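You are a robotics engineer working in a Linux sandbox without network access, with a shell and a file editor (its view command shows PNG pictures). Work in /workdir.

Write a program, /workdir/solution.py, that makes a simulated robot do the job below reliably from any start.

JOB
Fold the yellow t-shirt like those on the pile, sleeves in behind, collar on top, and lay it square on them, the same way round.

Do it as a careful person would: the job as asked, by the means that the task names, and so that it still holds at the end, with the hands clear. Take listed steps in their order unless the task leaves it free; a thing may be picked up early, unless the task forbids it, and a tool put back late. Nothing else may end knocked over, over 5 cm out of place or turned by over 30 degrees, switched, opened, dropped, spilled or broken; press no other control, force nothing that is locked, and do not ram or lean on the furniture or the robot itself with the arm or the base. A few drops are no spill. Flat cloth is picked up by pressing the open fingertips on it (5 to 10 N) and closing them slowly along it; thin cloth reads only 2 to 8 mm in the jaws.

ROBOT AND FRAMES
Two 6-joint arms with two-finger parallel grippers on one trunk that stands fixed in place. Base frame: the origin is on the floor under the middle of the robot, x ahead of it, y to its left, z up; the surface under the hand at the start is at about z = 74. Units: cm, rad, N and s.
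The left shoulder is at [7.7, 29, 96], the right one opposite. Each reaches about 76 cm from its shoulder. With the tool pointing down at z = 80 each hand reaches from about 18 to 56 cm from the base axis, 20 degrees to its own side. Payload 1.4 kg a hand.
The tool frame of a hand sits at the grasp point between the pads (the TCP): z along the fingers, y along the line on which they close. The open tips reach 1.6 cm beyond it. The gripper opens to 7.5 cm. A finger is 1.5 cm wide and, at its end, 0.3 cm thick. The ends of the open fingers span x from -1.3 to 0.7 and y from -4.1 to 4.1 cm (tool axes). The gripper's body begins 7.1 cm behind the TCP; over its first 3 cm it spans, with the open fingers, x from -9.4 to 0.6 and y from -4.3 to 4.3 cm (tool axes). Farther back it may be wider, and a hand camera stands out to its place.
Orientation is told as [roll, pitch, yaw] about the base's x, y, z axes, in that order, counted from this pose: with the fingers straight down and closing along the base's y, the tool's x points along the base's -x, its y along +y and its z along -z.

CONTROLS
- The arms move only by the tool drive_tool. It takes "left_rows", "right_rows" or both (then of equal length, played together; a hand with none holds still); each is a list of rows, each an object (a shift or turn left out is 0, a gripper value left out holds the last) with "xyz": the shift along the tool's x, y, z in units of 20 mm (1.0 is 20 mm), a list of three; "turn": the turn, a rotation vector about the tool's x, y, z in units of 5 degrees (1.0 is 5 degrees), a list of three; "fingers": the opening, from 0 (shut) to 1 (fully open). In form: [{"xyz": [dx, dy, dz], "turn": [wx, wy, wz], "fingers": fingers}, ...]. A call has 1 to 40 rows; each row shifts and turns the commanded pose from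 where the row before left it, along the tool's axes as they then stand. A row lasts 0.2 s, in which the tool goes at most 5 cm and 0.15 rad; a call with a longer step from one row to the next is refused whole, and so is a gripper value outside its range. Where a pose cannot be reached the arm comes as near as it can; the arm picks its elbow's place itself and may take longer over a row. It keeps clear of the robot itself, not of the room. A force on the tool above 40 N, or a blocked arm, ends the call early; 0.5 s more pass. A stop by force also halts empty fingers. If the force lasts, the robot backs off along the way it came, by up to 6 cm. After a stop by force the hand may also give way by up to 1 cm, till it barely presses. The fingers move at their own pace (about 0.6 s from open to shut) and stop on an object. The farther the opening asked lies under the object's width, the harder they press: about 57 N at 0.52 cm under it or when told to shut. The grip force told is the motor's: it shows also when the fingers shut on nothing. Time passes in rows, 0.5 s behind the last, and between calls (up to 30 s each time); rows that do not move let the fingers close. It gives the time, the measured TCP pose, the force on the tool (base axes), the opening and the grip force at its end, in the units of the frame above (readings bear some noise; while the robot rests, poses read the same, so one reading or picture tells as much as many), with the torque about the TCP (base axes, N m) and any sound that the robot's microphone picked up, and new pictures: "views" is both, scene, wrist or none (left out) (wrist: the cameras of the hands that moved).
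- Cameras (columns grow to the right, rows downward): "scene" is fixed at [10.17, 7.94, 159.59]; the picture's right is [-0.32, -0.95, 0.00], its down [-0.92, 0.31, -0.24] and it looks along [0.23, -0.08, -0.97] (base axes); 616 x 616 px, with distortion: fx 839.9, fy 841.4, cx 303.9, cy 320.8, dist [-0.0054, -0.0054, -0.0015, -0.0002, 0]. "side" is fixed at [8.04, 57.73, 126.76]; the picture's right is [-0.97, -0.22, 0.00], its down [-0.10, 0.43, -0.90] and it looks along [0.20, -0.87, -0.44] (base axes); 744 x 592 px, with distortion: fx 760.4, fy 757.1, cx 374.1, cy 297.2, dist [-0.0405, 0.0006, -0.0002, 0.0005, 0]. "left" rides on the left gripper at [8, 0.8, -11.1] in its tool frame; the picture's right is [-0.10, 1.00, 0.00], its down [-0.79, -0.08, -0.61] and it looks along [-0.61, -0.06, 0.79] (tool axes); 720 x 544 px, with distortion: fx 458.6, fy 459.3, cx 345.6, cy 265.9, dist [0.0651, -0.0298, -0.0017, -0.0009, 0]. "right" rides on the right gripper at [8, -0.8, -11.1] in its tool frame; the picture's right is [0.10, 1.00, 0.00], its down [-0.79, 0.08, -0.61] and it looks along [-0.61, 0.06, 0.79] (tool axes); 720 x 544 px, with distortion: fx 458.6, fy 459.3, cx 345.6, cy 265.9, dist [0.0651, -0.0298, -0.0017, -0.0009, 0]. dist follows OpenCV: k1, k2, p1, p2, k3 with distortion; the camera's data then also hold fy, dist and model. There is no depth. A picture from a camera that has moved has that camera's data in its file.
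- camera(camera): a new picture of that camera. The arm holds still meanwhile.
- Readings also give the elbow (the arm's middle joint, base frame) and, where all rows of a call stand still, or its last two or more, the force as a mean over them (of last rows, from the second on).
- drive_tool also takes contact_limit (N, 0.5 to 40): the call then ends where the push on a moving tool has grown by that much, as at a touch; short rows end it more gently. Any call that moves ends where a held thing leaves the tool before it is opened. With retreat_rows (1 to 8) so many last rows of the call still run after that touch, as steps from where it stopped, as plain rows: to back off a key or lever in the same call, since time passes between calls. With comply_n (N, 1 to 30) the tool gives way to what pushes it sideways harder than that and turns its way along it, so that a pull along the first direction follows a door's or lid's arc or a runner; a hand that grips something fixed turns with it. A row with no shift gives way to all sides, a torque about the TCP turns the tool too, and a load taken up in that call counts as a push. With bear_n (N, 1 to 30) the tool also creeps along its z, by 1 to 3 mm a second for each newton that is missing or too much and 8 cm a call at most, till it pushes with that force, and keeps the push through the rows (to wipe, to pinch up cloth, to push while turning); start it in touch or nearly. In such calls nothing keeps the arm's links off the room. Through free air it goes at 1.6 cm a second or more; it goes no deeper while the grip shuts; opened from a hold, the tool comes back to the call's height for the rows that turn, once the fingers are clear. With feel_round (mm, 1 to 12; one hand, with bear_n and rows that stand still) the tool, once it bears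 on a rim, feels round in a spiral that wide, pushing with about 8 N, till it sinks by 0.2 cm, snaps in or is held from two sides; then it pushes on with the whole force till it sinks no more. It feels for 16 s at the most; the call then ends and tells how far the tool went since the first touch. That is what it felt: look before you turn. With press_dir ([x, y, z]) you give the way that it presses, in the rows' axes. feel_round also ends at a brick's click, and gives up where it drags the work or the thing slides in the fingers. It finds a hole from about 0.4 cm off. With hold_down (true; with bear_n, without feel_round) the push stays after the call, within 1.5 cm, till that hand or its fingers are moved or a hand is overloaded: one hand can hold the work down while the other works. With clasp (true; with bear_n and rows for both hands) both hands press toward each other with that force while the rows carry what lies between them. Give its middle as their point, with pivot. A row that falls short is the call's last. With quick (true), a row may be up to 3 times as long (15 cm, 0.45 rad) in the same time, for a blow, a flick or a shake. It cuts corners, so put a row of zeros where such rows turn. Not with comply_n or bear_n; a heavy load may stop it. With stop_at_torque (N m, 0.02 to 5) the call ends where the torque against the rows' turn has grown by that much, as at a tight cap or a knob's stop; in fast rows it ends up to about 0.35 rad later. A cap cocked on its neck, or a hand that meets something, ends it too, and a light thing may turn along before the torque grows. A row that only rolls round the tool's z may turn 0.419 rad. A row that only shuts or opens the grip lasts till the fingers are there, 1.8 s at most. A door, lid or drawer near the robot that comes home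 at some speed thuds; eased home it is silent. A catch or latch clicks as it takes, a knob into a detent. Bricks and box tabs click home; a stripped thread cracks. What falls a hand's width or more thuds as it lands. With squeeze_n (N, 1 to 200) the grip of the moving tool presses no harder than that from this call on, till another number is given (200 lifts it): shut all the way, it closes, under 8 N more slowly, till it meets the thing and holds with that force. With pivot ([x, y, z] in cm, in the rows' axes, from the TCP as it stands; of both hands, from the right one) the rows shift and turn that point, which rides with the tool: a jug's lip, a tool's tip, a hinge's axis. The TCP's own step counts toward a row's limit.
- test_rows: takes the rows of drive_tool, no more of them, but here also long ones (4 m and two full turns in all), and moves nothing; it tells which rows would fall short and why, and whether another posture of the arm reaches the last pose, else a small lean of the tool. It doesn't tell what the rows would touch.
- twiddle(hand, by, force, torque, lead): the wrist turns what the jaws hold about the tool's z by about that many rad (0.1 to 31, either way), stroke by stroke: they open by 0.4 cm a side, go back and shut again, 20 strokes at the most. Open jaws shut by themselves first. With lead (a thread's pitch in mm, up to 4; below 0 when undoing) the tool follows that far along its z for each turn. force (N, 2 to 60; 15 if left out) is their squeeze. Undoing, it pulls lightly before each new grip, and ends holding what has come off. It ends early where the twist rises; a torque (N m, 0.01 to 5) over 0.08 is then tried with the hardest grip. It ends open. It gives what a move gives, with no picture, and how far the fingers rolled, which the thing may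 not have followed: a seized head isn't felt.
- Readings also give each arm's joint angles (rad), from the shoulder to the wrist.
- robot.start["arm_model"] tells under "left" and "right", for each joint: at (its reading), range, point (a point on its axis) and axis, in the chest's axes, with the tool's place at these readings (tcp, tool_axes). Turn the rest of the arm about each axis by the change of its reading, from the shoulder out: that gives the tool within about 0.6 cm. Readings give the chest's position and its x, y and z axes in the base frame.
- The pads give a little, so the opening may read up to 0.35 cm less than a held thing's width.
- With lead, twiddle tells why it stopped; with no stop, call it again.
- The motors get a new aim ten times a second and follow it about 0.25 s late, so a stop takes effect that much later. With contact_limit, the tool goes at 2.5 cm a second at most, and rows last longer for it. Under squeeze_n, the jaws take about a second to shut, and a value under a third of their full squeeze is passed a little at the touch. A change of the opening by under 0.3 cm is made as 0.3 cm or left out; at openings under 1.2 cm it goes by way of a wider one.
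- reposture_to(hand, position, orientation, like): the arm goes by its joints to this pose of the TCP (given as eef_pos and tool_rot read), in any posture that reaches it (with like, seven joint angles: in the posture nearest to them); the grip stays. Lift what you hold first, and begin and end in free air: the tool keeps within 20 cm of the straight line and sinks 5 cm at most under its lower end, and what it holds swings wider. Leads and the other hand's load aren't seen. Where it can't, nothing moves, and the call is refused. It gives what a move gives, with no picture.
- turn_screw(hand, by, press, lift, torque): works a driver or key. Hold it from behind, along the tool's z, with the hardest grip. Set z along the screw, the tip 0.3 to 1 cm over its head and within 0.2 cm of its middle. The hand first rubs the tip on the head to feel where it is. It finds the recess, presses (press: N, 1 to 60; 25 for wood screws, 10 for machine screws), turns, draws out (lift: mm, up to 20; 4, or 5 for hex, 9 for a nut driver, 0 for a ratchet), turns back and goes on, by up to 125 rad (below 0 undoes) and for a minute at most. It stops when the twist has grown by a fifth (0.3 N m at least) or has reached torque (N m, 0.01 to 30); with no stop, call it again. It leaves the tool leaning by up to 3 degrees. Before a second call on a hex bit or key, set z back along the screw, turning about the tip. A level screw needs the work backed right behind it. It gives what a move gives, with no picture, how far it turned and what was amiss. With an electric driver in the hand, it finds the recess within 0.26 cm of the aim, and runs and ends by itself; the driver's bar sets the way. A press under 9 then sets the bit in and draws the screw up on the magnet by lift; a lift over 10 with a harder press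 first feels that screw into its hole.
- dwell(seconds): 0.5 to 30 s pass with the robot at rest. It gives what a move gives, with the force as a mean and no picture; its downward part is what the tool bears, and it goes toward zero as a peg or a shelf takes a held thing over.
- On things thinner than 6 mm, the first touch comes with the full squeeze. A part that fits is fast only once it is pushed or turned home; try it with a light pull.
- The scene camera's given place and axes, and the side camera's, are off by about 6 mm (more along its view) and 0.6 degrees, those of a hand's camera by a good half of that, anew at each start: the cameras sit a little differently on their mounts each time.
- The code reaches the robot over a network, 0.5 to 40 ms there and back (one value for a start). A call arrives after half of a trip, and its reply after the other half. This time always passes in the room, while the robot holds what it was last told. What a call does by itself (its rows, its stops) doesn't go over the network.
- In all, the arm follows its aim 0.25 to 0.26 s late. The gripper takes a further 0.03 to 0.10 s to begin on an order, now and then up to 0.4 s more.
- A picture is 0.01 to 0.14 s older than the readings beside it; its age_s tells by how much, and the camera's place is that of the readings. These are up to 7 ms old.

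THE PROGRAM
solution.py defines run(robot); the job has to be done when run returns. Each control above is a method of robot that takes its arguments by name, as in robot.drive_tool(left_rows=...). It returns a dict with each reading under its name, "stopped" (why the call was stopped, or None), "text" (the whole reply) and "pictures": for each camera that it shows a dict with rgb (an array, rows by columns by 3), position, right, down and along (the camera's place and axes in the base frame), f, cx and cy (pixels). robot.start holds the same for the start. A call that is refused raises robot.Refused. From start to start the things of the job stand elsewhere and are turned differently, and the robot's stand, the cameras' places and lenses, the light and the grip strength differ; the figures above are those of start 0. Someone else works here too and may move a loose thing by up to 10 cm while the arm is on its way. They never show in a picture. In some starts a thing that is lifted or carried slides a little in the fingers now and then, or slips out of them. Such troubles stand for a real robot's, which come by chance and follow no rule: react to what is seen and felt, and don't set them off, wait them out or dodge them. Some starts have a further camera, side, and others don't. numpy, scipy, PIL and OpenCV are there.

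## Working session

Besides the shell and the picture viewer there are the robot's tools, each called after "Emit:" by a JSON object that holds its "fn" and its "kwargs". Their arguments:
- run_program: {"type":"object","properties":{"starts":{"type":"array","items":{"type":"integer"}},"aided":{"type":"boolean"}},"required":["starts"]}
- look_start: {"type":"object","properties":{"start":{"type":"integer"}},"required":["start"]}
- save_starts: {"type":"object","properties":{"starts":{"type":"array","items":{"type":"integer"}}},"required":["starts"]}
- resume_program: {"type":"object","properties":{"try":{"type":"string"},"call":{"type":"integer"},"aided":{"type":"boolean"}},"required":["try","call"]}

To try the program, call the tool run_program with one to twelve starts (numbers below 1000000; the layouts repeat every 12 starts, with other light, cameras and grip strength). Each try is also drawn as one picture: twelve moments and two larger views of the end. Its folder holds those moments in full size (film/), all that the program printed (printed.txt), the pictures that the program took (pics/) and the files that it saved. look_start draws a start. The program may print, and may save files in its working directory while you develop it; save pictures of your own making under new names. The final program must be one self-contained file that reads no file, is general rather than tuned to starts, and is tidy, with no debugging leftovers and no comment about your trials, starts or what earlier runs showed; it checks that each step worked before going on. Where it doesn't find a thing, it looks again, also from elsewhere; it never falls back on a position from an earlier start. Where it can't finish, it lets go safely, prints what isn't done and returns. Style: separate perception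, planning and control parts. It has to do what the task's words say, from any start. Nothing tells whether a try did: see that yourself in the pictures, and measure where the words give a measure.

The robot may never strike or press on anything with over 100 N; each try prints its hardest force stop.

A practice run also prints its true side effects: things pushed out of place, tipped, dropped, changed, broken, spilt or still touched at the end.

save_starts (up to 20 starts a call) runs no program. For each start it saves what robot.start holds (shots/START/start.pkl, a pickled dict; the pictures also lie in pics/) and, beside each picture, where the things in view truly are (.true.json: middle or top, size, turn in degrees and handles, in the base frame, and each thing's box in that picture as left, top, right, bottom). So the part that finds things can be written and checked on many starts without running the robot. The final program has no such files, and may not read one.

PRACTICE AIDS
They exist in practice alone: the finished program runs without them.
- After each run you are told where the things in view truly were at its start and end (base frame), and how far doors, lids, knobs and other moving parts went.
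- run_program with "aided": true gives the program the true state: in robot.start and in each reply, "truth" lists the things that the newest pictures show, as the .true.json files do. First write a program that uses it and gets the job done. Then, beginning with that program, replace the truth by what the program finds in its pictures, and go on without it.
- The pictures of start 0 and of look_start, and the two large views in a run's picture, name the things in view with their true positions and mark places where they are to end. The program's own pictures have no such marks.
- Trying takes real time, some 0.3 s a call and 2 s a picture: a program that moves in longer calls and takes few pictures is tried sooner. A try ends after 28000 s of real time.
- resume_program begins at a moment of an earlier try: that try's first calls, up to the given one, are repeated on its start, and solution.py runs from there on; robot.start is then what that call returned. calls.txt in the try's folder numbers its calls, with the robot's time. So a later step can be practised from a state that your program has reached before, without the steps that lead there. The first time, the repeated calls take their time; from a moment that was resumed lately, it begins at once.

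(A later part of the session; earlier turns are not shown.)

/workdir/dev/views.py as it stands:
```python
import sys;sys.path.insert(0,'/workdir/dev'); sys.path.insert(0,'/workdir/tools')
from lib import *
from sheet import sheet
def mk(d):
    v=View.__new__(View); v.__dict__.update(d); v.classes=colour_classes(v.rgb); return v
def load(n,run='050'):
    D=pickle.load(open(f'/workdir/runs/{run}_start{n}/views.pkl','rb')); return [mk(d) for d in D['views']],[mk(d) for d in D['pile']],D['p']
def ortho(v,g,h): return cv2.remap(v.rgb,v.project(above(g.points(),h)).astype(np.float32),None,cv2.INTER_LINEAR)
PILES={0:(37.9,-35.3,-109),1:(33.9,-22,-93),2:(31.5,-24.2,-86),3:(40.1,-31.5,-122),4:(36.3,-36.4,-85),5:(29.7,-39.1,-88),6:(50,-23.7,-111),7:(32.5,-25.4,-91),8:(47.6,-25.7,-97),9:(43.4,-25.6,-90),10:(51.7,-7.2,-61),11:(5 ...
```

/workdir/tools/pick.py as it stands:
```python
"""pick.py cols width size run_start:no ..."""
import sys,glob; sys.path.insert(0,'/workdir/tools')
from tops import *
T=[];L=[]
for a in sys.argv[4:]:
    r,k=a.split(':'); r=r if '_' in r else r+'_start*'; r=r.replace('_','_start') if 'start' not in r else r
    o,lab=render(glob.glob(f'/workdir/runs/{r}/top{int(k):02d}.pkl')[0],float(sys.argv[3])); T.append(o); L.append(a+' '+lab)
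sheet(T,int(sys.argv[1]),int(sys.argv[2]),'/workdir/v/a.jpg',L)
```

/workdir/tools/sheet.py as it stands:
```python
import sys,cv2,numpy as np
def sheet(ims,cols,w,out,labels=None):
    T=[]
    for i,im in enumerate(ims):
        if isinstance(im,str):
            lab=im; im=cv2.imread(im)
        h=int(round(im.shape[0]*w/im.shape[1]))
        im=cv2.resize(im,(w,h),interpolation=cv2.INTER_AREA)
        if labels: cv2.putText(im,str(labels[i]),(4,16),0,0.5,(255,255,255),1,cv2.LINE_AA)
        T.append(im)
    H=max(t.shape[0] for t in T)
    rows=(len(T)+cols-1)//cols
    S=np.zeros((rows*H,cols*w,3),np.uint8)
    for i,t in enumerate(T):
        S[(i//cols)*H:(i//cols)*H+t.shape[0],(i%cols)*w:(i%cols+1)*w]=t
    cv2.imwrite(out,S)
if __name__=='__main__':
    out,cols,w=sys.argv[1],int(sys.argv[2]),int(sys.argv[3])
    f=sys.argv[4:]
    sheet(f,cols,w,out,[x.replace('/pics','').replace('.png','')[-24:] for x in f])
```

```bash
cd /workdir; ls exp; grep -l "GAP\|gap" runs/0[1-4]*/log.txt | head -30; grep -h -i "gap" runs/03*/log.txt runs/04*/log.txt | head -30; sed -n 1,200p exp/common.py | grep -n -A22 "def stretch"
```

```text
calib.py
common.py
e1.py
e10.py
e11.py
e12.py
e13.py
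e14.py
e15.py
e16.py
e2.py
e3.py
e4.py
e5.py
e6.py
e7.py
e8.py
e9.py
runs/018_start0/log.txt
runs/018_start1/log.txt
runs/018_start2/log.txt
runs/018_start3/log.txt
runs/018_start5/log.txt
runs/018_start7/log.txt
runs/018_start8/log.txt
runs/018_start9/log.txt
runs/019_start0/log.txt
runs/019_start1/log.txt
runs/019_start2/log.txt
runs/019_start3/log.txt
runs/019_start4/log.txt
runs/019_start5/log.txt
runs/019_start7/log.txt
runs/019_start8/log.txt
runs/019_start9/log.txt
runs/024_start2/log.txt
runs/025_start2/log.txt
runs/026_start2/log.txt
runs/028_start2/log.txt
runs/029_start2/log.txt
runs/030_start2/log.txt
runs/031_start2/log.txt
runs/032_start2/log.txt
runs/033_start2/log.txt
runs/034_start2/log.txt
runs/037_start2/log.txt
runs/040_start2/log.txt
  gap 30.5 31.2
  gap 31.7 32.1
  gap 32.9 33.0
  gap 34.1 33.8
  gap 35.3 34.5
  gap 36.4 35.0
  gap 30.7 31.2
  gap 31.9 32.1
  gap 33.1 32.9
  gap 34.3 33.7
  gap 35.5 34.4
  gap 32.6 32.9
  gap 33.8 33.9
  gap 35.0 34.9
  gap 36.2 36.0
  gap 37.4 36.7
  gap 38.6 37.4
  gap 29.8 30.5
  gap 31.0 31.6
  gap 32.2 32.7
  gap 33.4 33.4
  gap 34.6 34.1
  gap 35.8 34.8
  gap 31.9 32.4
  gap 33.1 33.4
  gap 34.3 34.4
  gap 35.5 35.2
  gap 36.7 35.9
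  gap 37.7 36.5
  gap 32.5 32.6
18:def stretch(A,maxgap=50,limit=7):
19-    for k in range(4):
20-        a,b=A.told['left'][0],A.told['right'][0]; u=unit(a-b); d=(maxgap-length(a-b))/2
21-        if d<0.3: break
22-        t=A.shift({'left':u*d,'right':-u*d},speed=0.5,contact_limit=limit)
23-        T=(A.force('right')-A.force('left'))@u/2; log('  tension',round(T,1))
24-        if not t or T>6: break
25-    A.shift({'left':-u*0.5,'right':u*0.5}); g=length(A.told['left'][0]-A.told['right'][0]); log('  GAP',round(g,1)); return g
26-def side(A):
27-    try: A.robot.camera(camera='side')
28-    except Exception: pass
29-def run(robot):
30-    import traceback
31-    try: main(robot)
32-    except Exception: log(traceback.format_exc()[-900:]); print('EXC')
33-def tip_pinch(top,d,inset=1.5,opening=4.0,origin=None):
34-    o=top.grid.outline(top.cloth); d=unit(d); p=o[(o@d).argmax()]
35-    P=top.grid.points()[top.cloth]; n=unit(p-P[length(P-p)<3.5].mean(0))
36-    return Pinch(p-3.2*n,n,4.2,0.5)
37-def two_lay(A,Hd,top,pin,centre,xn,height,far=None,maxgap=50):
38-    Hd.pinch(top,pin)
39-    yaw={h:yaw_and_lean(A.told[h][1])[0] for h in HANDS}; u=A.told['left'][0]-A.told['right'][0]; g=length(u); tw=wrap(np.pi/2-heading(u))
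40-    def at(x,z,g): return {h:Goal(above([x,centre+SIDE[h]*g/2],z),yaw=yaw[h]+tw) for h in HANDS}
--
66:def stretch(A,maxgap,step=1.0,lag=1.5):
67-    while True:
68-        a,b=A.told['left'][0],A.told['right'][0]; u=unit(a-b); g=length(A.tip('left')-A.tip('right'))
69-        log('  gap',round(length(a-b),1),round(g,1))
70-        if length(a-b)-g>lag or length(a-b)>maxgap: return length(a-b)
71-        A.shift({'left':u*step,'right':-u*step})
72-
73-def edge_pinch(top,lay,point,inward,bite=2.5):
74-    out=-unit(lay.to_table(point+inward)-lay.to_table(point)); p=lay.to_table(point)
75-    ts=np.arange(-5,5,0.1); d=top.grid.sample(top.depth,p+ts[:,None]*out); t=ts[np.argmax(d<0)] if (d<0).any() else 0
76-    return Pinch(p+(t-bite)*out,out,bite+1.3)
77-def assign(A,P):
78-    return min((dict(zip(H,P)) for H in (HANDS,HANDS[::-1])),key=lambda o:A.planner.pinch_axes(o)[1])
79-def first_hang(A,Hd,top,lay,yc,flap=3.4,xh=62,lean=0):
80-    s=max((1,-1),key=lambda s:lay.place(Shirt.CUFF*[1,s])[0])
81-    e=[lay.to_shirt(edge_pinch(top,lay,np.array([u,14.*s]),np.array([0,-s]),0).place)[1]*s for u in (3,16)]; log('  side at',e)
82-    pin=assign(A,[edge_pinch(top,lay,np.array([0,(e[0]-flap)*s]),np.array([1.,0])),edge_pinch(top,lay,np.array([34.4,(e[1]-flap)*s]),np.array([-1.,0]))]); hem,sh=pin
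83-    for p in pin.values(): p.lean=(lean,0)
84-    Hd.pinch(top,pin); yaw=yaws(A,pin); g=length(pin[hem].place-pin[sh].place); log('  g',g)
85-    tw=wrap(np.pi/2*SIDE[sh]-lay.turn); yaw={h:y+tw for h,y in yaw.items()}
86-    def go(*w,lean=None,**k): A.move({h:[Goal(above([x,yc+SIDE[h]*g/2],z),yaw=yaw[h],lean=lean) for x,z in w] for h in HANDS},**k)
87-    A.shift({h:4*UP for h in pin}); go((xh-8,37),(xh,37),speed=3); g=stretch(A,g+6,step=0.6,lag=0.9)-0.9
88-    return go,pin
--
121:    def stretch(s): s.g=stretch(s.A,s.g+6,step=0.6,lag=0.9)-1.2
122-def snap(A): A.view('scene'); side(A); tlog(A)
123-def fold_pinches(A,top,lay,s,inset):
124-    e=[lay.to_shirt(edge_pinch(top,lay,np.array([u,9.*s]),np.array([0,-s]),0).place)[1]*s for u in (3,29)]; log('  side at',e)
125-    return assign(A,[edge_pinch(top,lay,np.array([0,(e[0]-inset)*s]),np.array([1.,0])),edge_pinch(top,lay,np.array([35,(e[1]-inset)*s]),np.array([-1.,0]))])
126-def u_lay(H,L,ex,dx=1.0,end=0.):
127-    """lane heading = final travel; L = hanging length to the side seam"""
128-    z=L-ex; r=-(L-ex)-1
129-    H.go((-6,12),(r+22,L+12),speed=3); H.stretch()
130-    H.go((r+24,L+9),(r+18,L-7),(r+6,L-7),(r,z),(r+1,z-1),(r+6+dx,z-6),(r+10+dx,z-10),(end,2.5)); snap(H.A)
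131-def edges(top,lay):
132-    L=lay.to_shirt(top.points); log('  edges',[np.percentile(L[abs(L[:,0]-u)<1.5,1],[0.3,99.7]).round(1).tolist() for u in (3,11,19,28)],np.percentile(L[:,0],[0.2,99.8]))
133-def flick(A,hands,d,by=5.0,opening=3.5,drop=0.):
134-    d=np.r_[d,0]; T={}
135-    for h in hands:
136-        p,R=A.told[h]; T[h]=[(p+d*opening/2*k,R,opening/JAW*k) for k in (0.5,1,1)]+[(p+d*(opening/2+by*k)-drop*UP*min(1,2*k),R,None) for k in (0.25,0.5,0.75,1)]+[(p+d*(opening/2+by)+UP*k,R,None) for k in (2,4,6)]
137-    A.play(T)
138-def know_pile(room,x,y,c):
139-    class P:
140-        height=6.5
141-        def corners(s,m): C=direction(c); return np.array([[x,y]+a*(10+m)*C+b*(9+m)*left_of(C) for a,b in((1,1),(1,-1),(-1,-1),(-1,1))])
142-    room.pile=P(); room.update()
143-STRIP=np.array([[-np.pi/2,8.5],[np.pi/2,8.5]])
```

```bash
cd /workdir; python3 tools/pick.py 4 380 54 051_4:08 051_4:09 051_4:10 051_4:11 051_4:13 051_4:14 051_4:16 051_4:17 051_9:11 051_9:13 051_9:14 051_9:15
```

```text
(no output)
```

View /workdir/v/a.jpg

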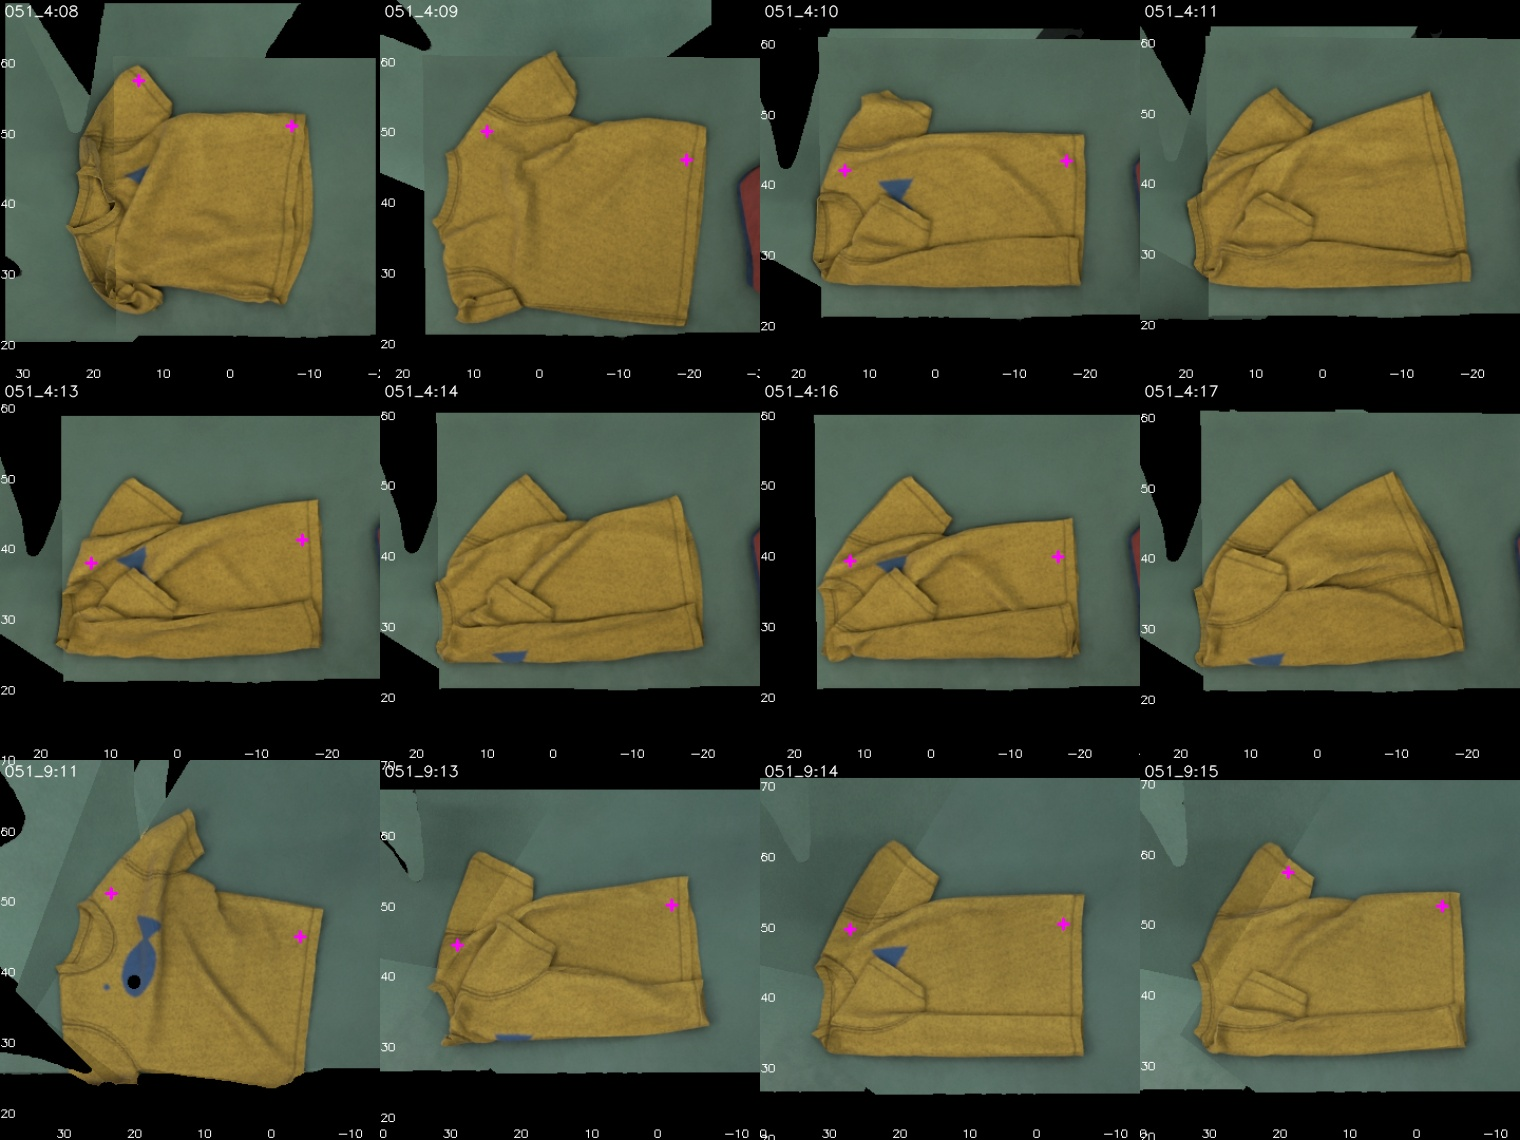

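```bash
cd /workdir; ls runs/019_start0 | head -30; grep -l "two_lay" exp/*.py; cat exp/e5.py | head -80
```

```text
calls.txt
cmd.jsonl
film
film.png
log.txt
pics
printed.txt
room.png
solution.py
state.pkl
top01.pkl
top02.pkl
top03.pkl
top04.pkl
exp/common.py
exp/e2.py
def main(robot):
    A,E,Hd,room=setup(robot); R=Recogniser()
    top=E.survey(); lay=R.layout(top); log(lay)
    first_fold(A,Hd,top,lay,27,13)
    top=E.survey(); lay=R.layout(top); log(lay)
    far_fold(A,Hd,top,lay)
    top=E.survey(); side(A)
    half_one(A,Hd,top,lay,'left')
    top=E.survey(1.5); side(A)
    carry(A,Hd,top,lay.axis,np.array([31.5,-24.2]),np.radians(4))
    top=E.survey(7.5); side(A)
```

```bash
cd /workdir; W=170 S=62 python3 tools/tops.py 019; python3 -c "
from PIL import Image; print(Image.open('/workdir/v/a.jpg').size)"
```

```text
(1360, 1700)
```

View /workdir/v/a.jpg

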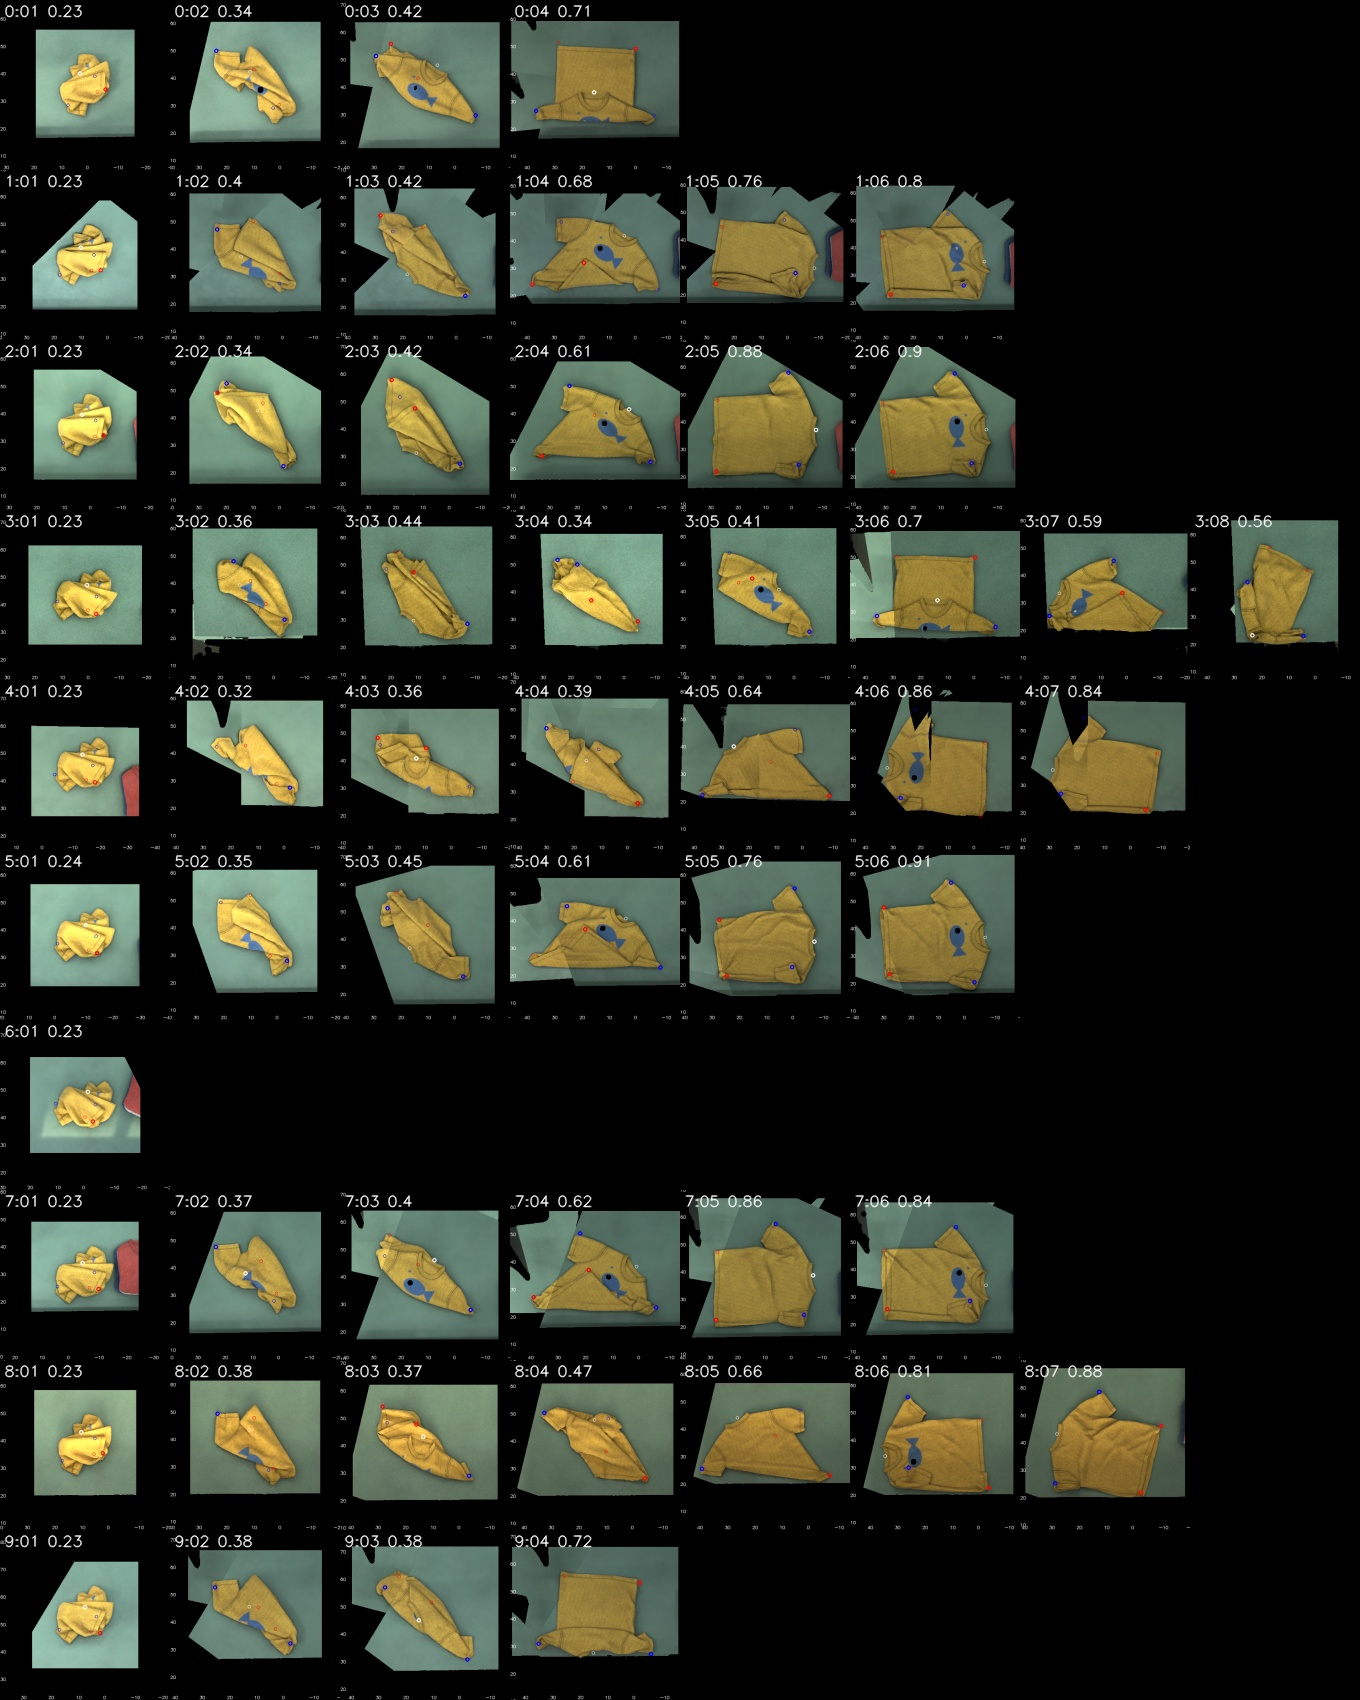

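```bash
cd /workdir; awk '/^def tip_pinch/{f=1} f{print}' runs/019_start0/solution.py | cut -c1-260; grep -E "GAP|Layout|misfit|len" runs/019_start[1245]/log.txt | cut -c1-200 | head -40
```

```text
def tip_pinch(top,d,inset=1.5,opening=4.0,origin=None):
    o=top.grid.outline(top.cloth()); d=unit(d); p=o[(o@d).argmax()]
    P=top.grid.points()[top.cloth()]; n=unit(p-P[length(P-p)<3.5].mean(0))
    return Pinch(p-inset*n,heading(n),opening,0.5)
def two_lay(A,Hd,top,pin,centre,xn,height,far=None,maxgap=50):
    Hd.pinch(top,pin)
    yaw={h:yaw_and_lean(A.told[h][1])[0] for h in HANDS}; u=A.told['left'][0]-A.told['right'][0]; g=length(u); tw=wrap(np.pi/2-heading(u))
    def at(x,z,g): return {h:Goal(above([x,centre+SIDE[h]*g/2],z),yaw=yaw[h]+tw) for h in HANDS}
    def go(*w,**k): A.move({h:[q[h] for q in w] for h in HANDS},**k)
    far=far or xn+height-6
    go({h:Goal(A.told[h][0]+4*UP,yaw=yaw[h]) for h in HANDS},at(far-4,height,g-2))
    if min(A.opening(h) for h in HANDS)<0.05: log('  MISSED')
    g=stretch(A,maxgap); side(A)
    go(at(far,height-1,g),at(xn+3,4,g),at(xn,1.2,g)); Hd.release(HANDS)
def main(robot):
    A,E,Hd,room=setup(robot); yc=13.; xn=near_x(room,yc); log('near',xn)
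    top=E.survey(2.0); P=top.grid.points(); cl=top.cloth(); c=P[cl].mean(0); o=top.grid.outline(cl)
    pin=tip_pinch(top,o[length(o-c).argmax()]-c); pin.height=2.0
    near=np.array([xn+3,-3.]); D=direction(0.9)
    for k in range(4):
        h=min(HANDS,key=lambda h:A.planner.pinch_axes({h:pin})[1]-0.3*SIDE[h])
        Hd.pinch(top,{h:pin}); far=near+D*(44 if h=='left' else 34)
        A.move({h:[Goal(A.told[h][0]+12*UP),Goal(above(far,46)),Goal(above(near+3*D,4)),Goal(above(near,1.5))]}); Hd.release([h])
        top=E.survey(); pin=tip_pinch(top,D); back=tip_pinch(top,-D); L=length(pin.place-back.place); log('  LENGTH',round(L,1))
        if L>39 and k>0: break
    two_lay(A,Hd,top,{'left':pin,'right':back},yc+2,xn+1,36,far=xn+32)
    top=E.survey(); apex=tip_pinch(top,[1,0]); ends={h:tip_pinch(top,[-0.3,SIDE[h]]) for h in HANDS}
    h=min(HANDS,key=lambda h:length(ends[h].place-apex.place)); log('  hem at',h)
    two_lay(A,Hd,top,{h:ends[h],OTHER[h]:apex},yc,xn,44,maxgap=40)
    top=E.survey()
    two_lay(A,Hd,top,{h:tip_pinch(top,[1,0.8*SIDE[h]]) for h in HANDS},yc,xn,44,maxgap=40)
    E.survey()
runs/019_start1/log.txt:  GAP 44.2
runs/019_start1/log.txt:  GAP 28.8
runs/019_start1/log.txt:  GAP 28.7
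runs/019_start2/log.txt:  GAP 41.7
runs/019_start2/log.txt:  GAP 27.7
runs/019_start2/log.txt:  GAP 28.4
runs/019_start4/log.txt:  GAP 44.2
runs/019_start4/log.txt:  GAP 28.8
runs/019_start4/log.txt:  GAP 31.0
runs/019_start5/log.txt:  GAP 48.9
runs/019_start5/log.txt:  GAP 28.6
runs/019_start5/log.txt:  GAP 29.5
```

```bash
cd /workdir; grep -n -A4 "PILES" dev/views.py | head -12; python3 tools/pick.py 3 500 48 051_0:12 051_0:13 051_0:14 051_0:16 051_9:15 051_9:16
```

```text
9:PILES={0:(37.9,-35.3,-109),1:(33.9,-22,-93),2:(31.5,-24.2,-86),3:(40.1,-31.5,-122),4:(36.3,-36.4,-85),5:(29.7,-39.1,-88),6:(50,-23.7,-111),7:(32.5,-25.4,-91),8:(47.6,-25.7,-97),9:(43.4,-25.6,-90),10:(51.7,-7.2,-61),11:(59.1,-8.7,-27)}
```

View /workdir/v/a.jpg

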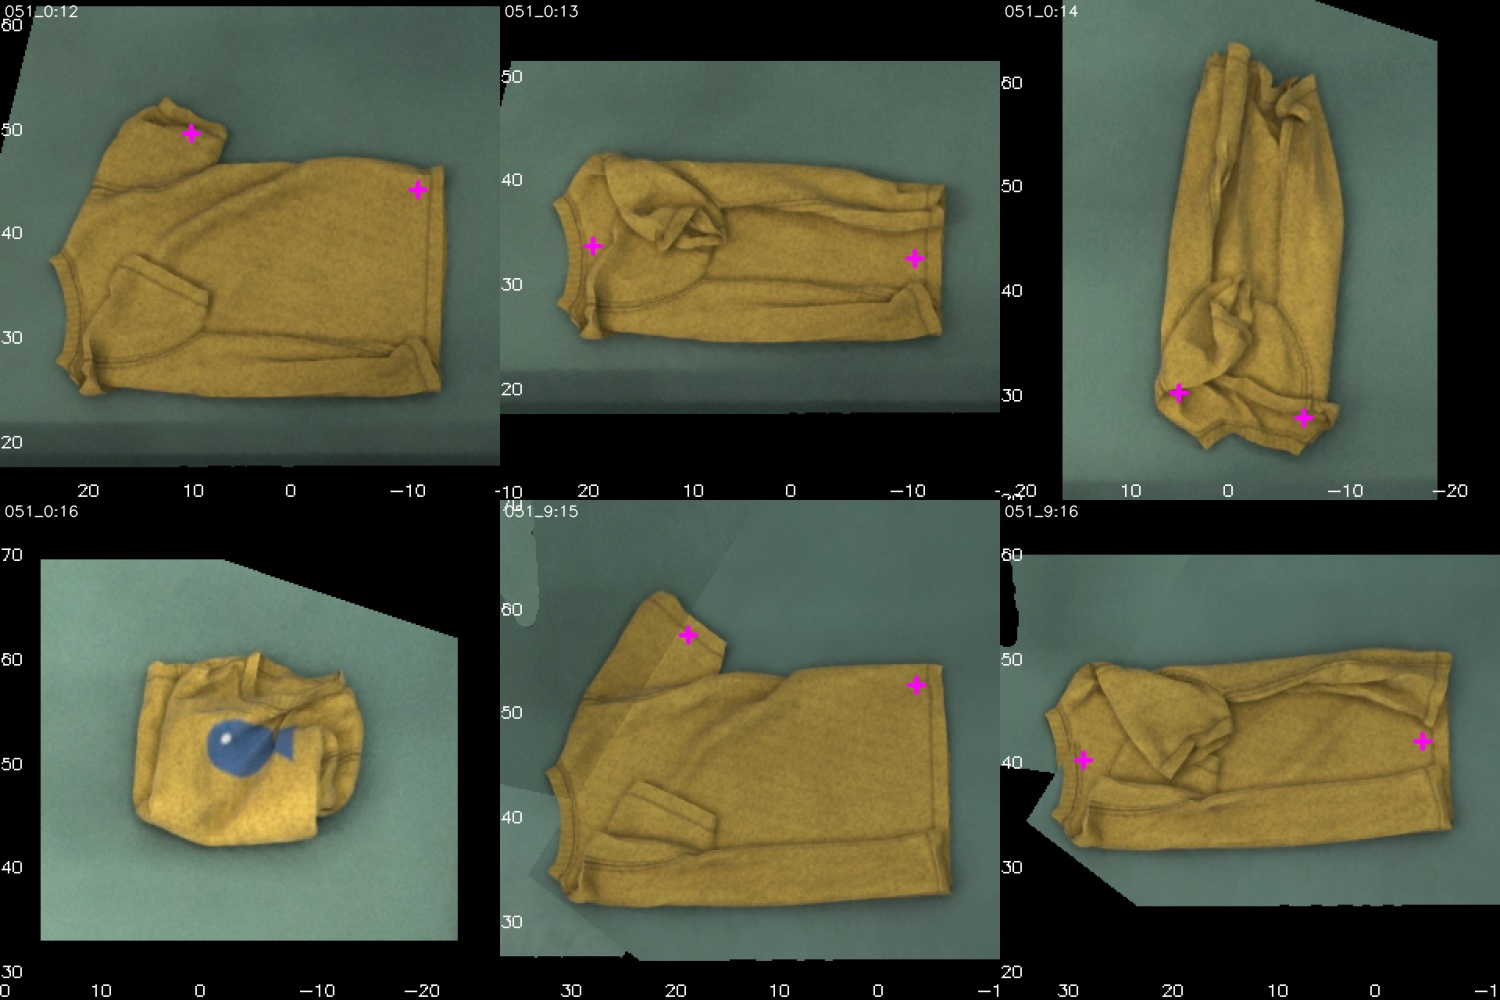

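```bash
cd /workdir; for r in 037 038 039 040 041 042 043 044 045 046 047 048 049; do echo $r $(ls runs/${r}_*/top*.pkl 2>/dev/null | wc -l) $(ls -d runs/${r}_*); done; python3 tools/pick.py 6 260 46 $(for r in 040 041 042 043 044 045 046 047 048 049; do for f in runs/${r}_*/top*.pkl; do [ -f $f ] && echo $r:$(basename $f .pkl | cut -c4-); done; done)
```

```text
037 3 runs/037_start2
038 2 runs/038_start2
039 1 runs/039_start2
040 3 runs/040_start2
041 0 runs/041_start2
042 2 runs/042_start2
043 2 runs/043_start2
044 2 runs/044_start2
045 2 runs/045_start2
046 2 runs/046_start2
047 2 runs/047_start2
048 2 runs/048_start2
049 1 runs/049_start2
```

View /workdir/v/a.jpg

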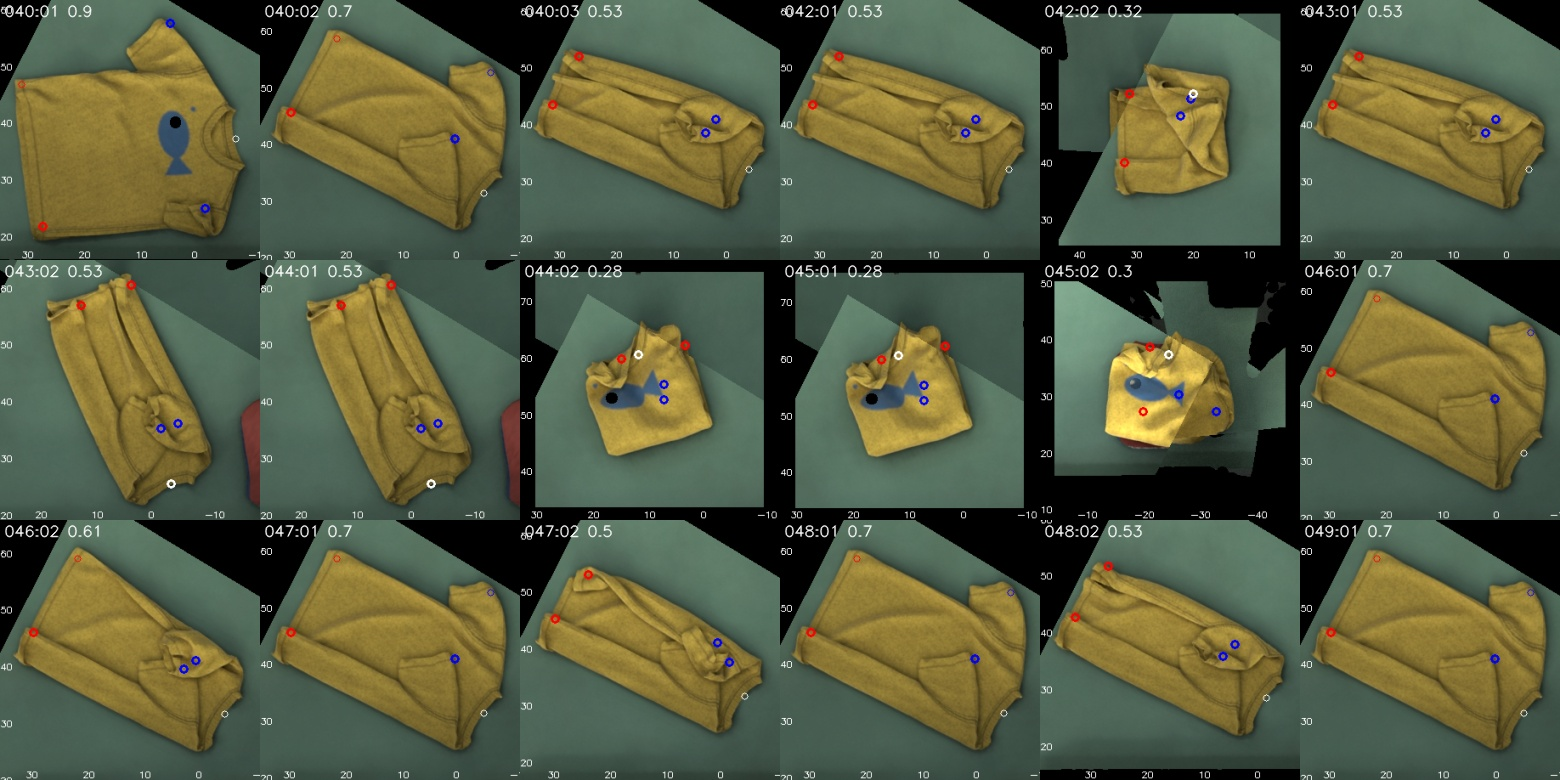

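```bash
cd /workdir; grep -l flick exp/*.py; for f in e12 e13 e14 e15 e16; do echo "== $f"; cut -c1-330 exp/$f.py; done; sed -n 89,121p exp/common.py | cut -c1-300
```

```text
exp/common.py
exp/e10.py
exp/e14.py
== e12
def main(robot):
    A,E,Hd,room=setup(robot); know_pile(room,31.5,-24.2,0.07)
    top=E.survey(); lay=Layout(np.array([41.5,5]),3.525,STRIP).fitted(top); log(lay); edges(top,lay)
    pin=end_pinches(A,top,lay,35.5,-1,(-5.8,7.2),3.0)
    H=Hold(A,Hd,top,pin); snap(A)
    n=np.mean([lay.to_shirt(p.place)[0] for p in pin.values()]); log(n); D=n-1.5
    H.go((2,5),(7,11),(D/2-1,14.5)); snap(A)
    H.go((D-8,11),(D-2,6),(D,3)); snap(A)
    log([A.opening(h) for h in HANDS]); Hd.release(HANDS)
    top=E.survey(); extent(top,lay); side(A)
== e13
def main(robot):
    A,E,Hd,room=setup(robot); know_pile(room,31.5,-24.2,0.07)
    top=E.survey(); lay=Layout(np.array([41.7,4.7]),3.535,STRIP); r=extent(top,lay)
    pin=assign(A,[Pinch(lay.to_table(np.array([u,v])),-lay.axis,5.5,0.8) for u,v in ((2.8,-7.5),(1.5,5.0))])
    H=Hold(A,Hd,top,pin); snap(A)
    place(A,Hd,H,r[0,1]-0.8,(31.5,-24.2),0.07)
    top=E.survey(7); side(A)
== e14
def main(robot):
    A,E,Hd,room=setup(robot); R=Recogniser(); know_pile(room,31.5,-24.2,0.07); V=variant(46); log('VARIANT',V)
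    top=E.survey(); lay=R.layout(top); log(lay); edges(top,lay)
    s=max((1,-1),key=lambda s:lay.place(Shirt.CUFF*[1,s])[0]); n=left_of(lay.axis)*s
    if V in (0,2): b=1.3 if V==0 else 2.0; P=[edge_pinch(top,lay,np.array([2.,14*s]),np.array([0,-s]),b),edge_pinch(top,lay,np.array([23.5,20*s]),np.array([0,-s]),b)]
    else: P=[edge_pinch(top,lay,np.array([0,12.3*s]),np.array([1.,0]),2.0),edge_pinch(top,lay,np.array([27.5,19.0*s]),unit([-1,-0.3*s]),2.0)]
    pin=assign(A,P); hem,cuff=pin
    Hd.pinch(top,pin); log('  w',[A.opening(h) for h in HANDS]); L=lay.to_shirt(top.points); near=[np.percentile(s*L[abs(L[:,0]-u)<3,1],0.5) for u in (4,26)]; log('  near',near)
    yaw=yaws(A,pin); P={h:lay.to_shirt(p.place) for h,p in pin.items()}; log(P)
    M={h:np.array([p[0],(2*(k+17.5)+a)*s-p[1]]) for (h,p),a,k in zip(P.items(),(-1.5,0.0),near)}; log(M)
    ways={hem:arc(P[hem],M[hem],3,1,1.2),cuff:arc(P[cuff],M[cuff],7,1,1.8)}
    A.move({h:[Goal(above(lay.to_table(p[:2]),p[2]),yaw=yaw[h],lean=n*1.2) for p in w] for h,w in ways.items()},speed=2.5); snap(A)
    log('  lean',[np.degrees(yaw_and_lean(A.told[h][1])[1]) for h in HANDS])
    if V==2: flick(A,HANDS,-n,4.5,2.0,0.3)
    else: Hd.release(HANDS)
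    top=E.survey(); lay=Layout(lay.middle,lay.turn,STRIP).fitted(top); log(lay); edges(top,lay); side(A)
== e15
def main(robot):
    A,E,Hd,room=setup(robot); R=Recogniser(); know_pile(room,31.5,-24.2,0.07)
    top=E.survey(); lay=R.layout(top); s=max((1,-1),key=lambda s:lay.place(Shirt.CUFF*[1,s])[0]); k=0
    for P in ([edge_pinch(top,lay,np.array([2.,14*s]),np.array([0,-s]),2),edge_pinch(top,lay,np.array([23.5,20*s]),np.array([0,-s]),2)],
              [edge_pinch(top,lay,np.array([0,12.3*s]),np.array([1.,0]),2.0),edge_pinch(top,lay,np.array([27.5,19.0*s]),unit([-1,-0.3*s]),2.0)],
              [edge_pinch(top,lay,np.array([0,-6.*s]),np.array([1.,0]),2.0),edge_pinch(top,lay,np.array([35,-4.0*s]),unit([-1,0]),2.0)]):
        pin=assign(A,P); Hd.aim(top,pin)
        A.shift({h:-2*UP for h in pin},fingers={h:0.45 for h in pin})
        for h,p in pin.items():
            for stage in (0,1):
                if stage:
                    tip,axes=A.told[h]; A.play({h:[(tip,axes,None)]*12},bear_n=3,press_dir=(axes.T@-UP).tolist())
                v=A.view(h); tip,axes=A.pose(h); w=A.opening(h)/2
                log('  ',h,stage,tip,top.offset(v,p.place,9,3.5)); 
                overlay(v,above(top.outline,0.3),f'o{k:02d}.jpg',[tip+axes[:,1]*w,tip-axes[:,1]*w]); k+=1
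        A.shift({h:5*UP for h in pin})
== e16
def vd(v): return dict(name=v.name,rgb=v.rgb,focus=v.focus,centre=v.centre,distortion=v.distortion,position=v.position,axes=v.axes,given=v.given,hand_pose=v.hand_pose)
def blob(views,kind,height,mask=None):
    g=Room.GRID; votes=np.zeros(g.shape)
    for v in views:
        steep=unit(v.position-above(g.points(),height))[...,2]>0.4
        votes+=ndimage.binary_opening(v.from_above(g,height)[0]==kind)&steep
    if mask is not None: votes*=mask
    votes*=(length(g.points()-[35,0])<55)
    part=largest_part(votes>0.4*votes.max())
    log('  blob',kind,g.area(part),votes.max())
    return g.place(np.argwhere(part).mean(0)) if g.area(part)>30 else None
def main(robot):
    S=start_of(robot); models={h:ArmModel(S,h) for h in HANDS}; room=Room(); pl=MotionPlanner(models,room); cal=Calibration(models)
    A=Arms(robot,pl,cal); E=Eyes(A,room); Hd=Hands(A,E)
    v0=[View(k,p) for k,p in S['pictures'].items()]
    for v in v0: room.add(v)
    room.update(); E.park(); v0.append(A.view('scene')); room.add(v0[-1]); room.update()
    c=blob(v0,YELLOW,2.0); log('heap',c); views=E.calibrate(c); log('cpu',time.process_time())
    room.seen[:]=False
    for v in views: room.add(v)
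    room.update()
    for t,p in (((36,-36),(-0.5,-0.2,0)),((58,-12),(0,0,0)),((36,38),(0.5,-0.2,0)),((58,24),(0,0,0))):
        try: views.append(E.look(E.nearer_hand(t),above(t,0),48,p)); room.add(views[-1]); room.update()
        except Trouble as e: log('no look',t,e)
    p=blob(views,RED,5.0,room.heights<TABLE_Z+20); log('pile',p); pv=[]
    for post in ((0,-0.3,0),(1.2,-0.1,0.25),(-1.2,-0.1,-0.25)):
        try: pv.append(E.look('right',above(p,5),42,post))
        except Trouble as e: log('no look',post,e)
    E.park(); save_state(errors=cal.errors,seen=room.seen)
    pickle.dump(dict(views=[vd(v) for v in views],pile=[vd(v) for v in pv],p=p),open('views.pkl','wb'))
    cv2.imwrite('room.png',cv2.resize(np.dstack([(room.heights-74)*3,room.margin*10+50,room.seen[1]*255]).clip(0,255).astype(np.uint8)[::-1,::-1],None,fx=3,fy=3,interpolation=0))
    log('cpu',time.process_time(),'real',time.time()-T0)
def first_fold(A,Hd,top,lay,x0,yc,flap=4.2):
    go,pin=first_hang(A,Hd,top,lay,yc,flap=flap,xh=x0+36)
    go((x0+36,32),(x0+6,3.5),(x0,2.0),speed=3); Hd.release(pin)
def far_fold(A,Hd,top,lay,width=17.0):
    s=max((1,-1),key=lambda s:lay.place(Shirt.CUFF*[1,s])[0]); pin=side_pinches(A,top,lay,s,inset=2.4); Hd.pinch(top,pin); hem,cuff=pin
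    L=lay.to_shirt(top.points); near=[np.percentile(s*L[abs(L[:,0]-u)<3,1],0.5) for u in (4,26)]; log('  near',near)
    yaw=yaws(A,pin); P={h:lay.to_shirt(p.place) for h,p in pin.items()}; log(P); A.view('scene'); tlog(A)
    M={h:np.array([p[0],(2*(n+width)+a)*s-p[1]]) for (h,p),a,n in zip(P.items(),(-0.5,1.0),near)}; log(M)
    ways={hem:arc(P[hem],M[hem],2.5,1,2.0),cuff:arc(P[cuff],M[cuff],8,1,3.0)}
    A.move({h:[Goal(above(lay.to_table(p[:2]),p[2]),yaw=yaw[h],lean=np.array([0.6,0])) for p in w] for h,w in ways.items()},speed=2.5); A.view('scene'); side(A); tlog(A); Hd.release(pin)
def half_one(A,Hd,top,lay,hand):
    L=lay.to_shirt(top.points); m=L[L[:,0]<6]; lo,hi=np.percentile(m[:,1],[1,99]); m=L[abs(L[:,0]-28)<3]; v1=np.mean(np.percentile(m[:,1],[1,99])); end=np.percentile(L[abs(L[:,1]-v1)<2,0],99.5); log('  strip',lo,hi,v1,end)
    pin={hand:edge_pinch(top,lay,np.array([0,(lo+hi)/2]),np.array([1.,0]))}; Hd.pinch(top,pin)
    p=lay.to_shirt(pin[hand].place); follow(A,lay,{hand:arc(p,(end-3.5,v1),12,1,3.0,n=8)},yaws(A,pin),speed=2.5); A.view('scene'); side(A); Hd.release(pin)
def carry(A,Hd,top,d,pile,c):
    L=(top.points-top.centre)@np.array([d,left_of(d)]).T; v=np.mean(np.percentile(L[:,1],[1,99])); u0,u1=np.percentile(L[abs(L[:,1]-v)<2,0],[0.5,99.5]); log('  packet',u1-u0,np.ptp(np.percentile(L[:,1],[1,99])))
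    p=Pinch(top.centre+(u1-3.3)*d+v*left_of(d),d,4.6,1.0); Hd.pinch(top,{'right':p}); n=u1-u0-3.3
    yaw=yaws(A,['right'])['right']; y2=yaw+wrap(c-heading(-d)); C=direction(c); foot=pile-(u1-u0)/2*C
    A.move({'right':[Goal(above(p.place-d*n*(1-np.cos(t)),1+n*np.sin(t)),yaw=yaw) for t in (0.4,0.8,1.2,1.57)]+[Goal(above(p.place-d*n,n+12),yaw=yaw)]},speed=2.5); A.view('scene'); side(A); tlog(A)
    A.move({'right':[Goal(above(foot+C,n+12),yaw=y2)]},speed=2.5); A.view('scene'); side(A); tlog(A)
    A.move({'right':[Goal(above(foot+C*(1+(n-1)*np.cos(t)),7+n*np.sin(t)*(1-0.12*np.sin(2*t))),yaw=y2) for t in (1.57,1.2,0.8)]},speed=2); A.view('scene'); side(A); tlog(A)
    A.move({'right':[Goal(above(foot+C*n,8.5),yaw=y2)]},speed=2); A.view('scene'); side(A); tlog(A); log(np.degrees([y2,yaw_and_lean(A.told['right'][1])[0]]))
    Hd.release(['right'])
class Hold:
    def __init__(s,A,Hd,top,pin):
        Hd.pinch(top,pin); s.A=A; s.yaw=yaws(A,HANDS); d=pin['left'].place-pin['right'].place; s.g=length(d); s.line=heading(d); s.mid=(pin['left'].place+pin['right'].place)/2; s.h=s.line-np.pi/2
        log('  HOLD',round(s.g,1),[A.opening(h) for h in HANDS])
    def lane(s,origin,h=0.): s.mid=np.array(origin,float); s.h=h; return s
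    def go(s,*w,speed=2.5):
        F=direction(s.h); tw=wrap(s.h+np.pi/2-s.line)
        s.A.move({h:[Goal(above(s.mid+q[0]*F+SIDE[h]*s.g/2*left_of(F),q[1]),yaw=s.yaw[h]+tw,lean=F*q[2] if len(q)>2 else None) for q in w] for h in HANDS},speed=speed)
        log('  lean',[np.degrees(yaw_and_lean(s.A.told[h][1])[1]) for h in HANDS])
    def stretch(s): s.g=stretch(s.A,s.g+6,step=0.6,lag=0.9)-1.2
```

```bash
cd /workdir; python3 -c "
import json
for t in json.load(open('shots/2/pics/000_scene.true.json')) if isinstance(json.load(open('shots/2/pics/000_scene.true.json')),list) else json.load(open('shots/2/pics/000_scene.true.json')).items(): print(t)
" 2>/dev/null || ls shots/2 shots/2/pics; python3 tools/sheet.py v/a.jpg 2 700 runs/051_start0/pics/*side* 2>/dev/null | head -1; ls runs/051_start0/pics | head -40 | tr '\n' ' '
```

```text
('time_s', 0.0)
('things', [{'name': 'yellow t-shirt', 'centre': [36.7, 1.5, 76.2], 'corners': [[25.2, 4.6, 75.0], [38.4, -7.5, 76.6], [47.6, 2.0, 74.9], [32.8, 11.5, 75.3]], 'top_z': 80.1, 'own_corners': [[32.2, -4.2, 75.7], [31.8, -1.0, 74.1], [37.6, -1.3, 74.1], [29.4, 10.5, 74.1]], 'lies_open': 0.23, 'neck': [39.8, 3.7, 74.4], 'box': [301, 201, 523, 370]}, {'name': 'folded red t-shirt', 'centre': [31.5, -24.2, 79.1], 'size': [18.0, 19.9, 2.0], 'yaw': -86.0, 'tilt': 0, 'foot_top_z': [78.1, 80.1], 'box': [387, 442, 513, 641]}, {'name': 'folded white t-shirt', 'centre': [31.4, -24.6, 77.0], 'size': [18.0, 19.9, 2.0], 'yaw': -85.0, 'tilt': 0, 'foot_top_z': [75.8, 78.3], 'box': [387, 532, 445, 641]}, {'name': 'folded blue t-shirt', 'centre': [32.0, -24.2, 75.0], 'size': [18.0, 19.9, 2.0], 'yaw': -88.0, 'tilt': 0, 'foot_top_z': [73.7, 76.2], 'box': [387, 440, 498, 524]}])
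000_left.json 000_left.png 000_right.json 000_right.png 000_scene.json 000_scene.png 000_side.json 000_side.png 003_scene.json 003_scene.png 004_scene.json 004_scene.png 008_left.json 008_left.png 013_left.json 013_left.png 018_left.json 018_left.png 022_left.json 022_left.png 027_left.json 027_left.png 034_right.json 034_right.png 039_right.json 039_right.png 043_right.json 043_right.png 048_right.json 048_right.png 052_right.json 052_right.png 058_right.json 058_right.png 062_right.json 062_right.png 069_left.json 069_left.png 074_left.json 074_left.png 
```

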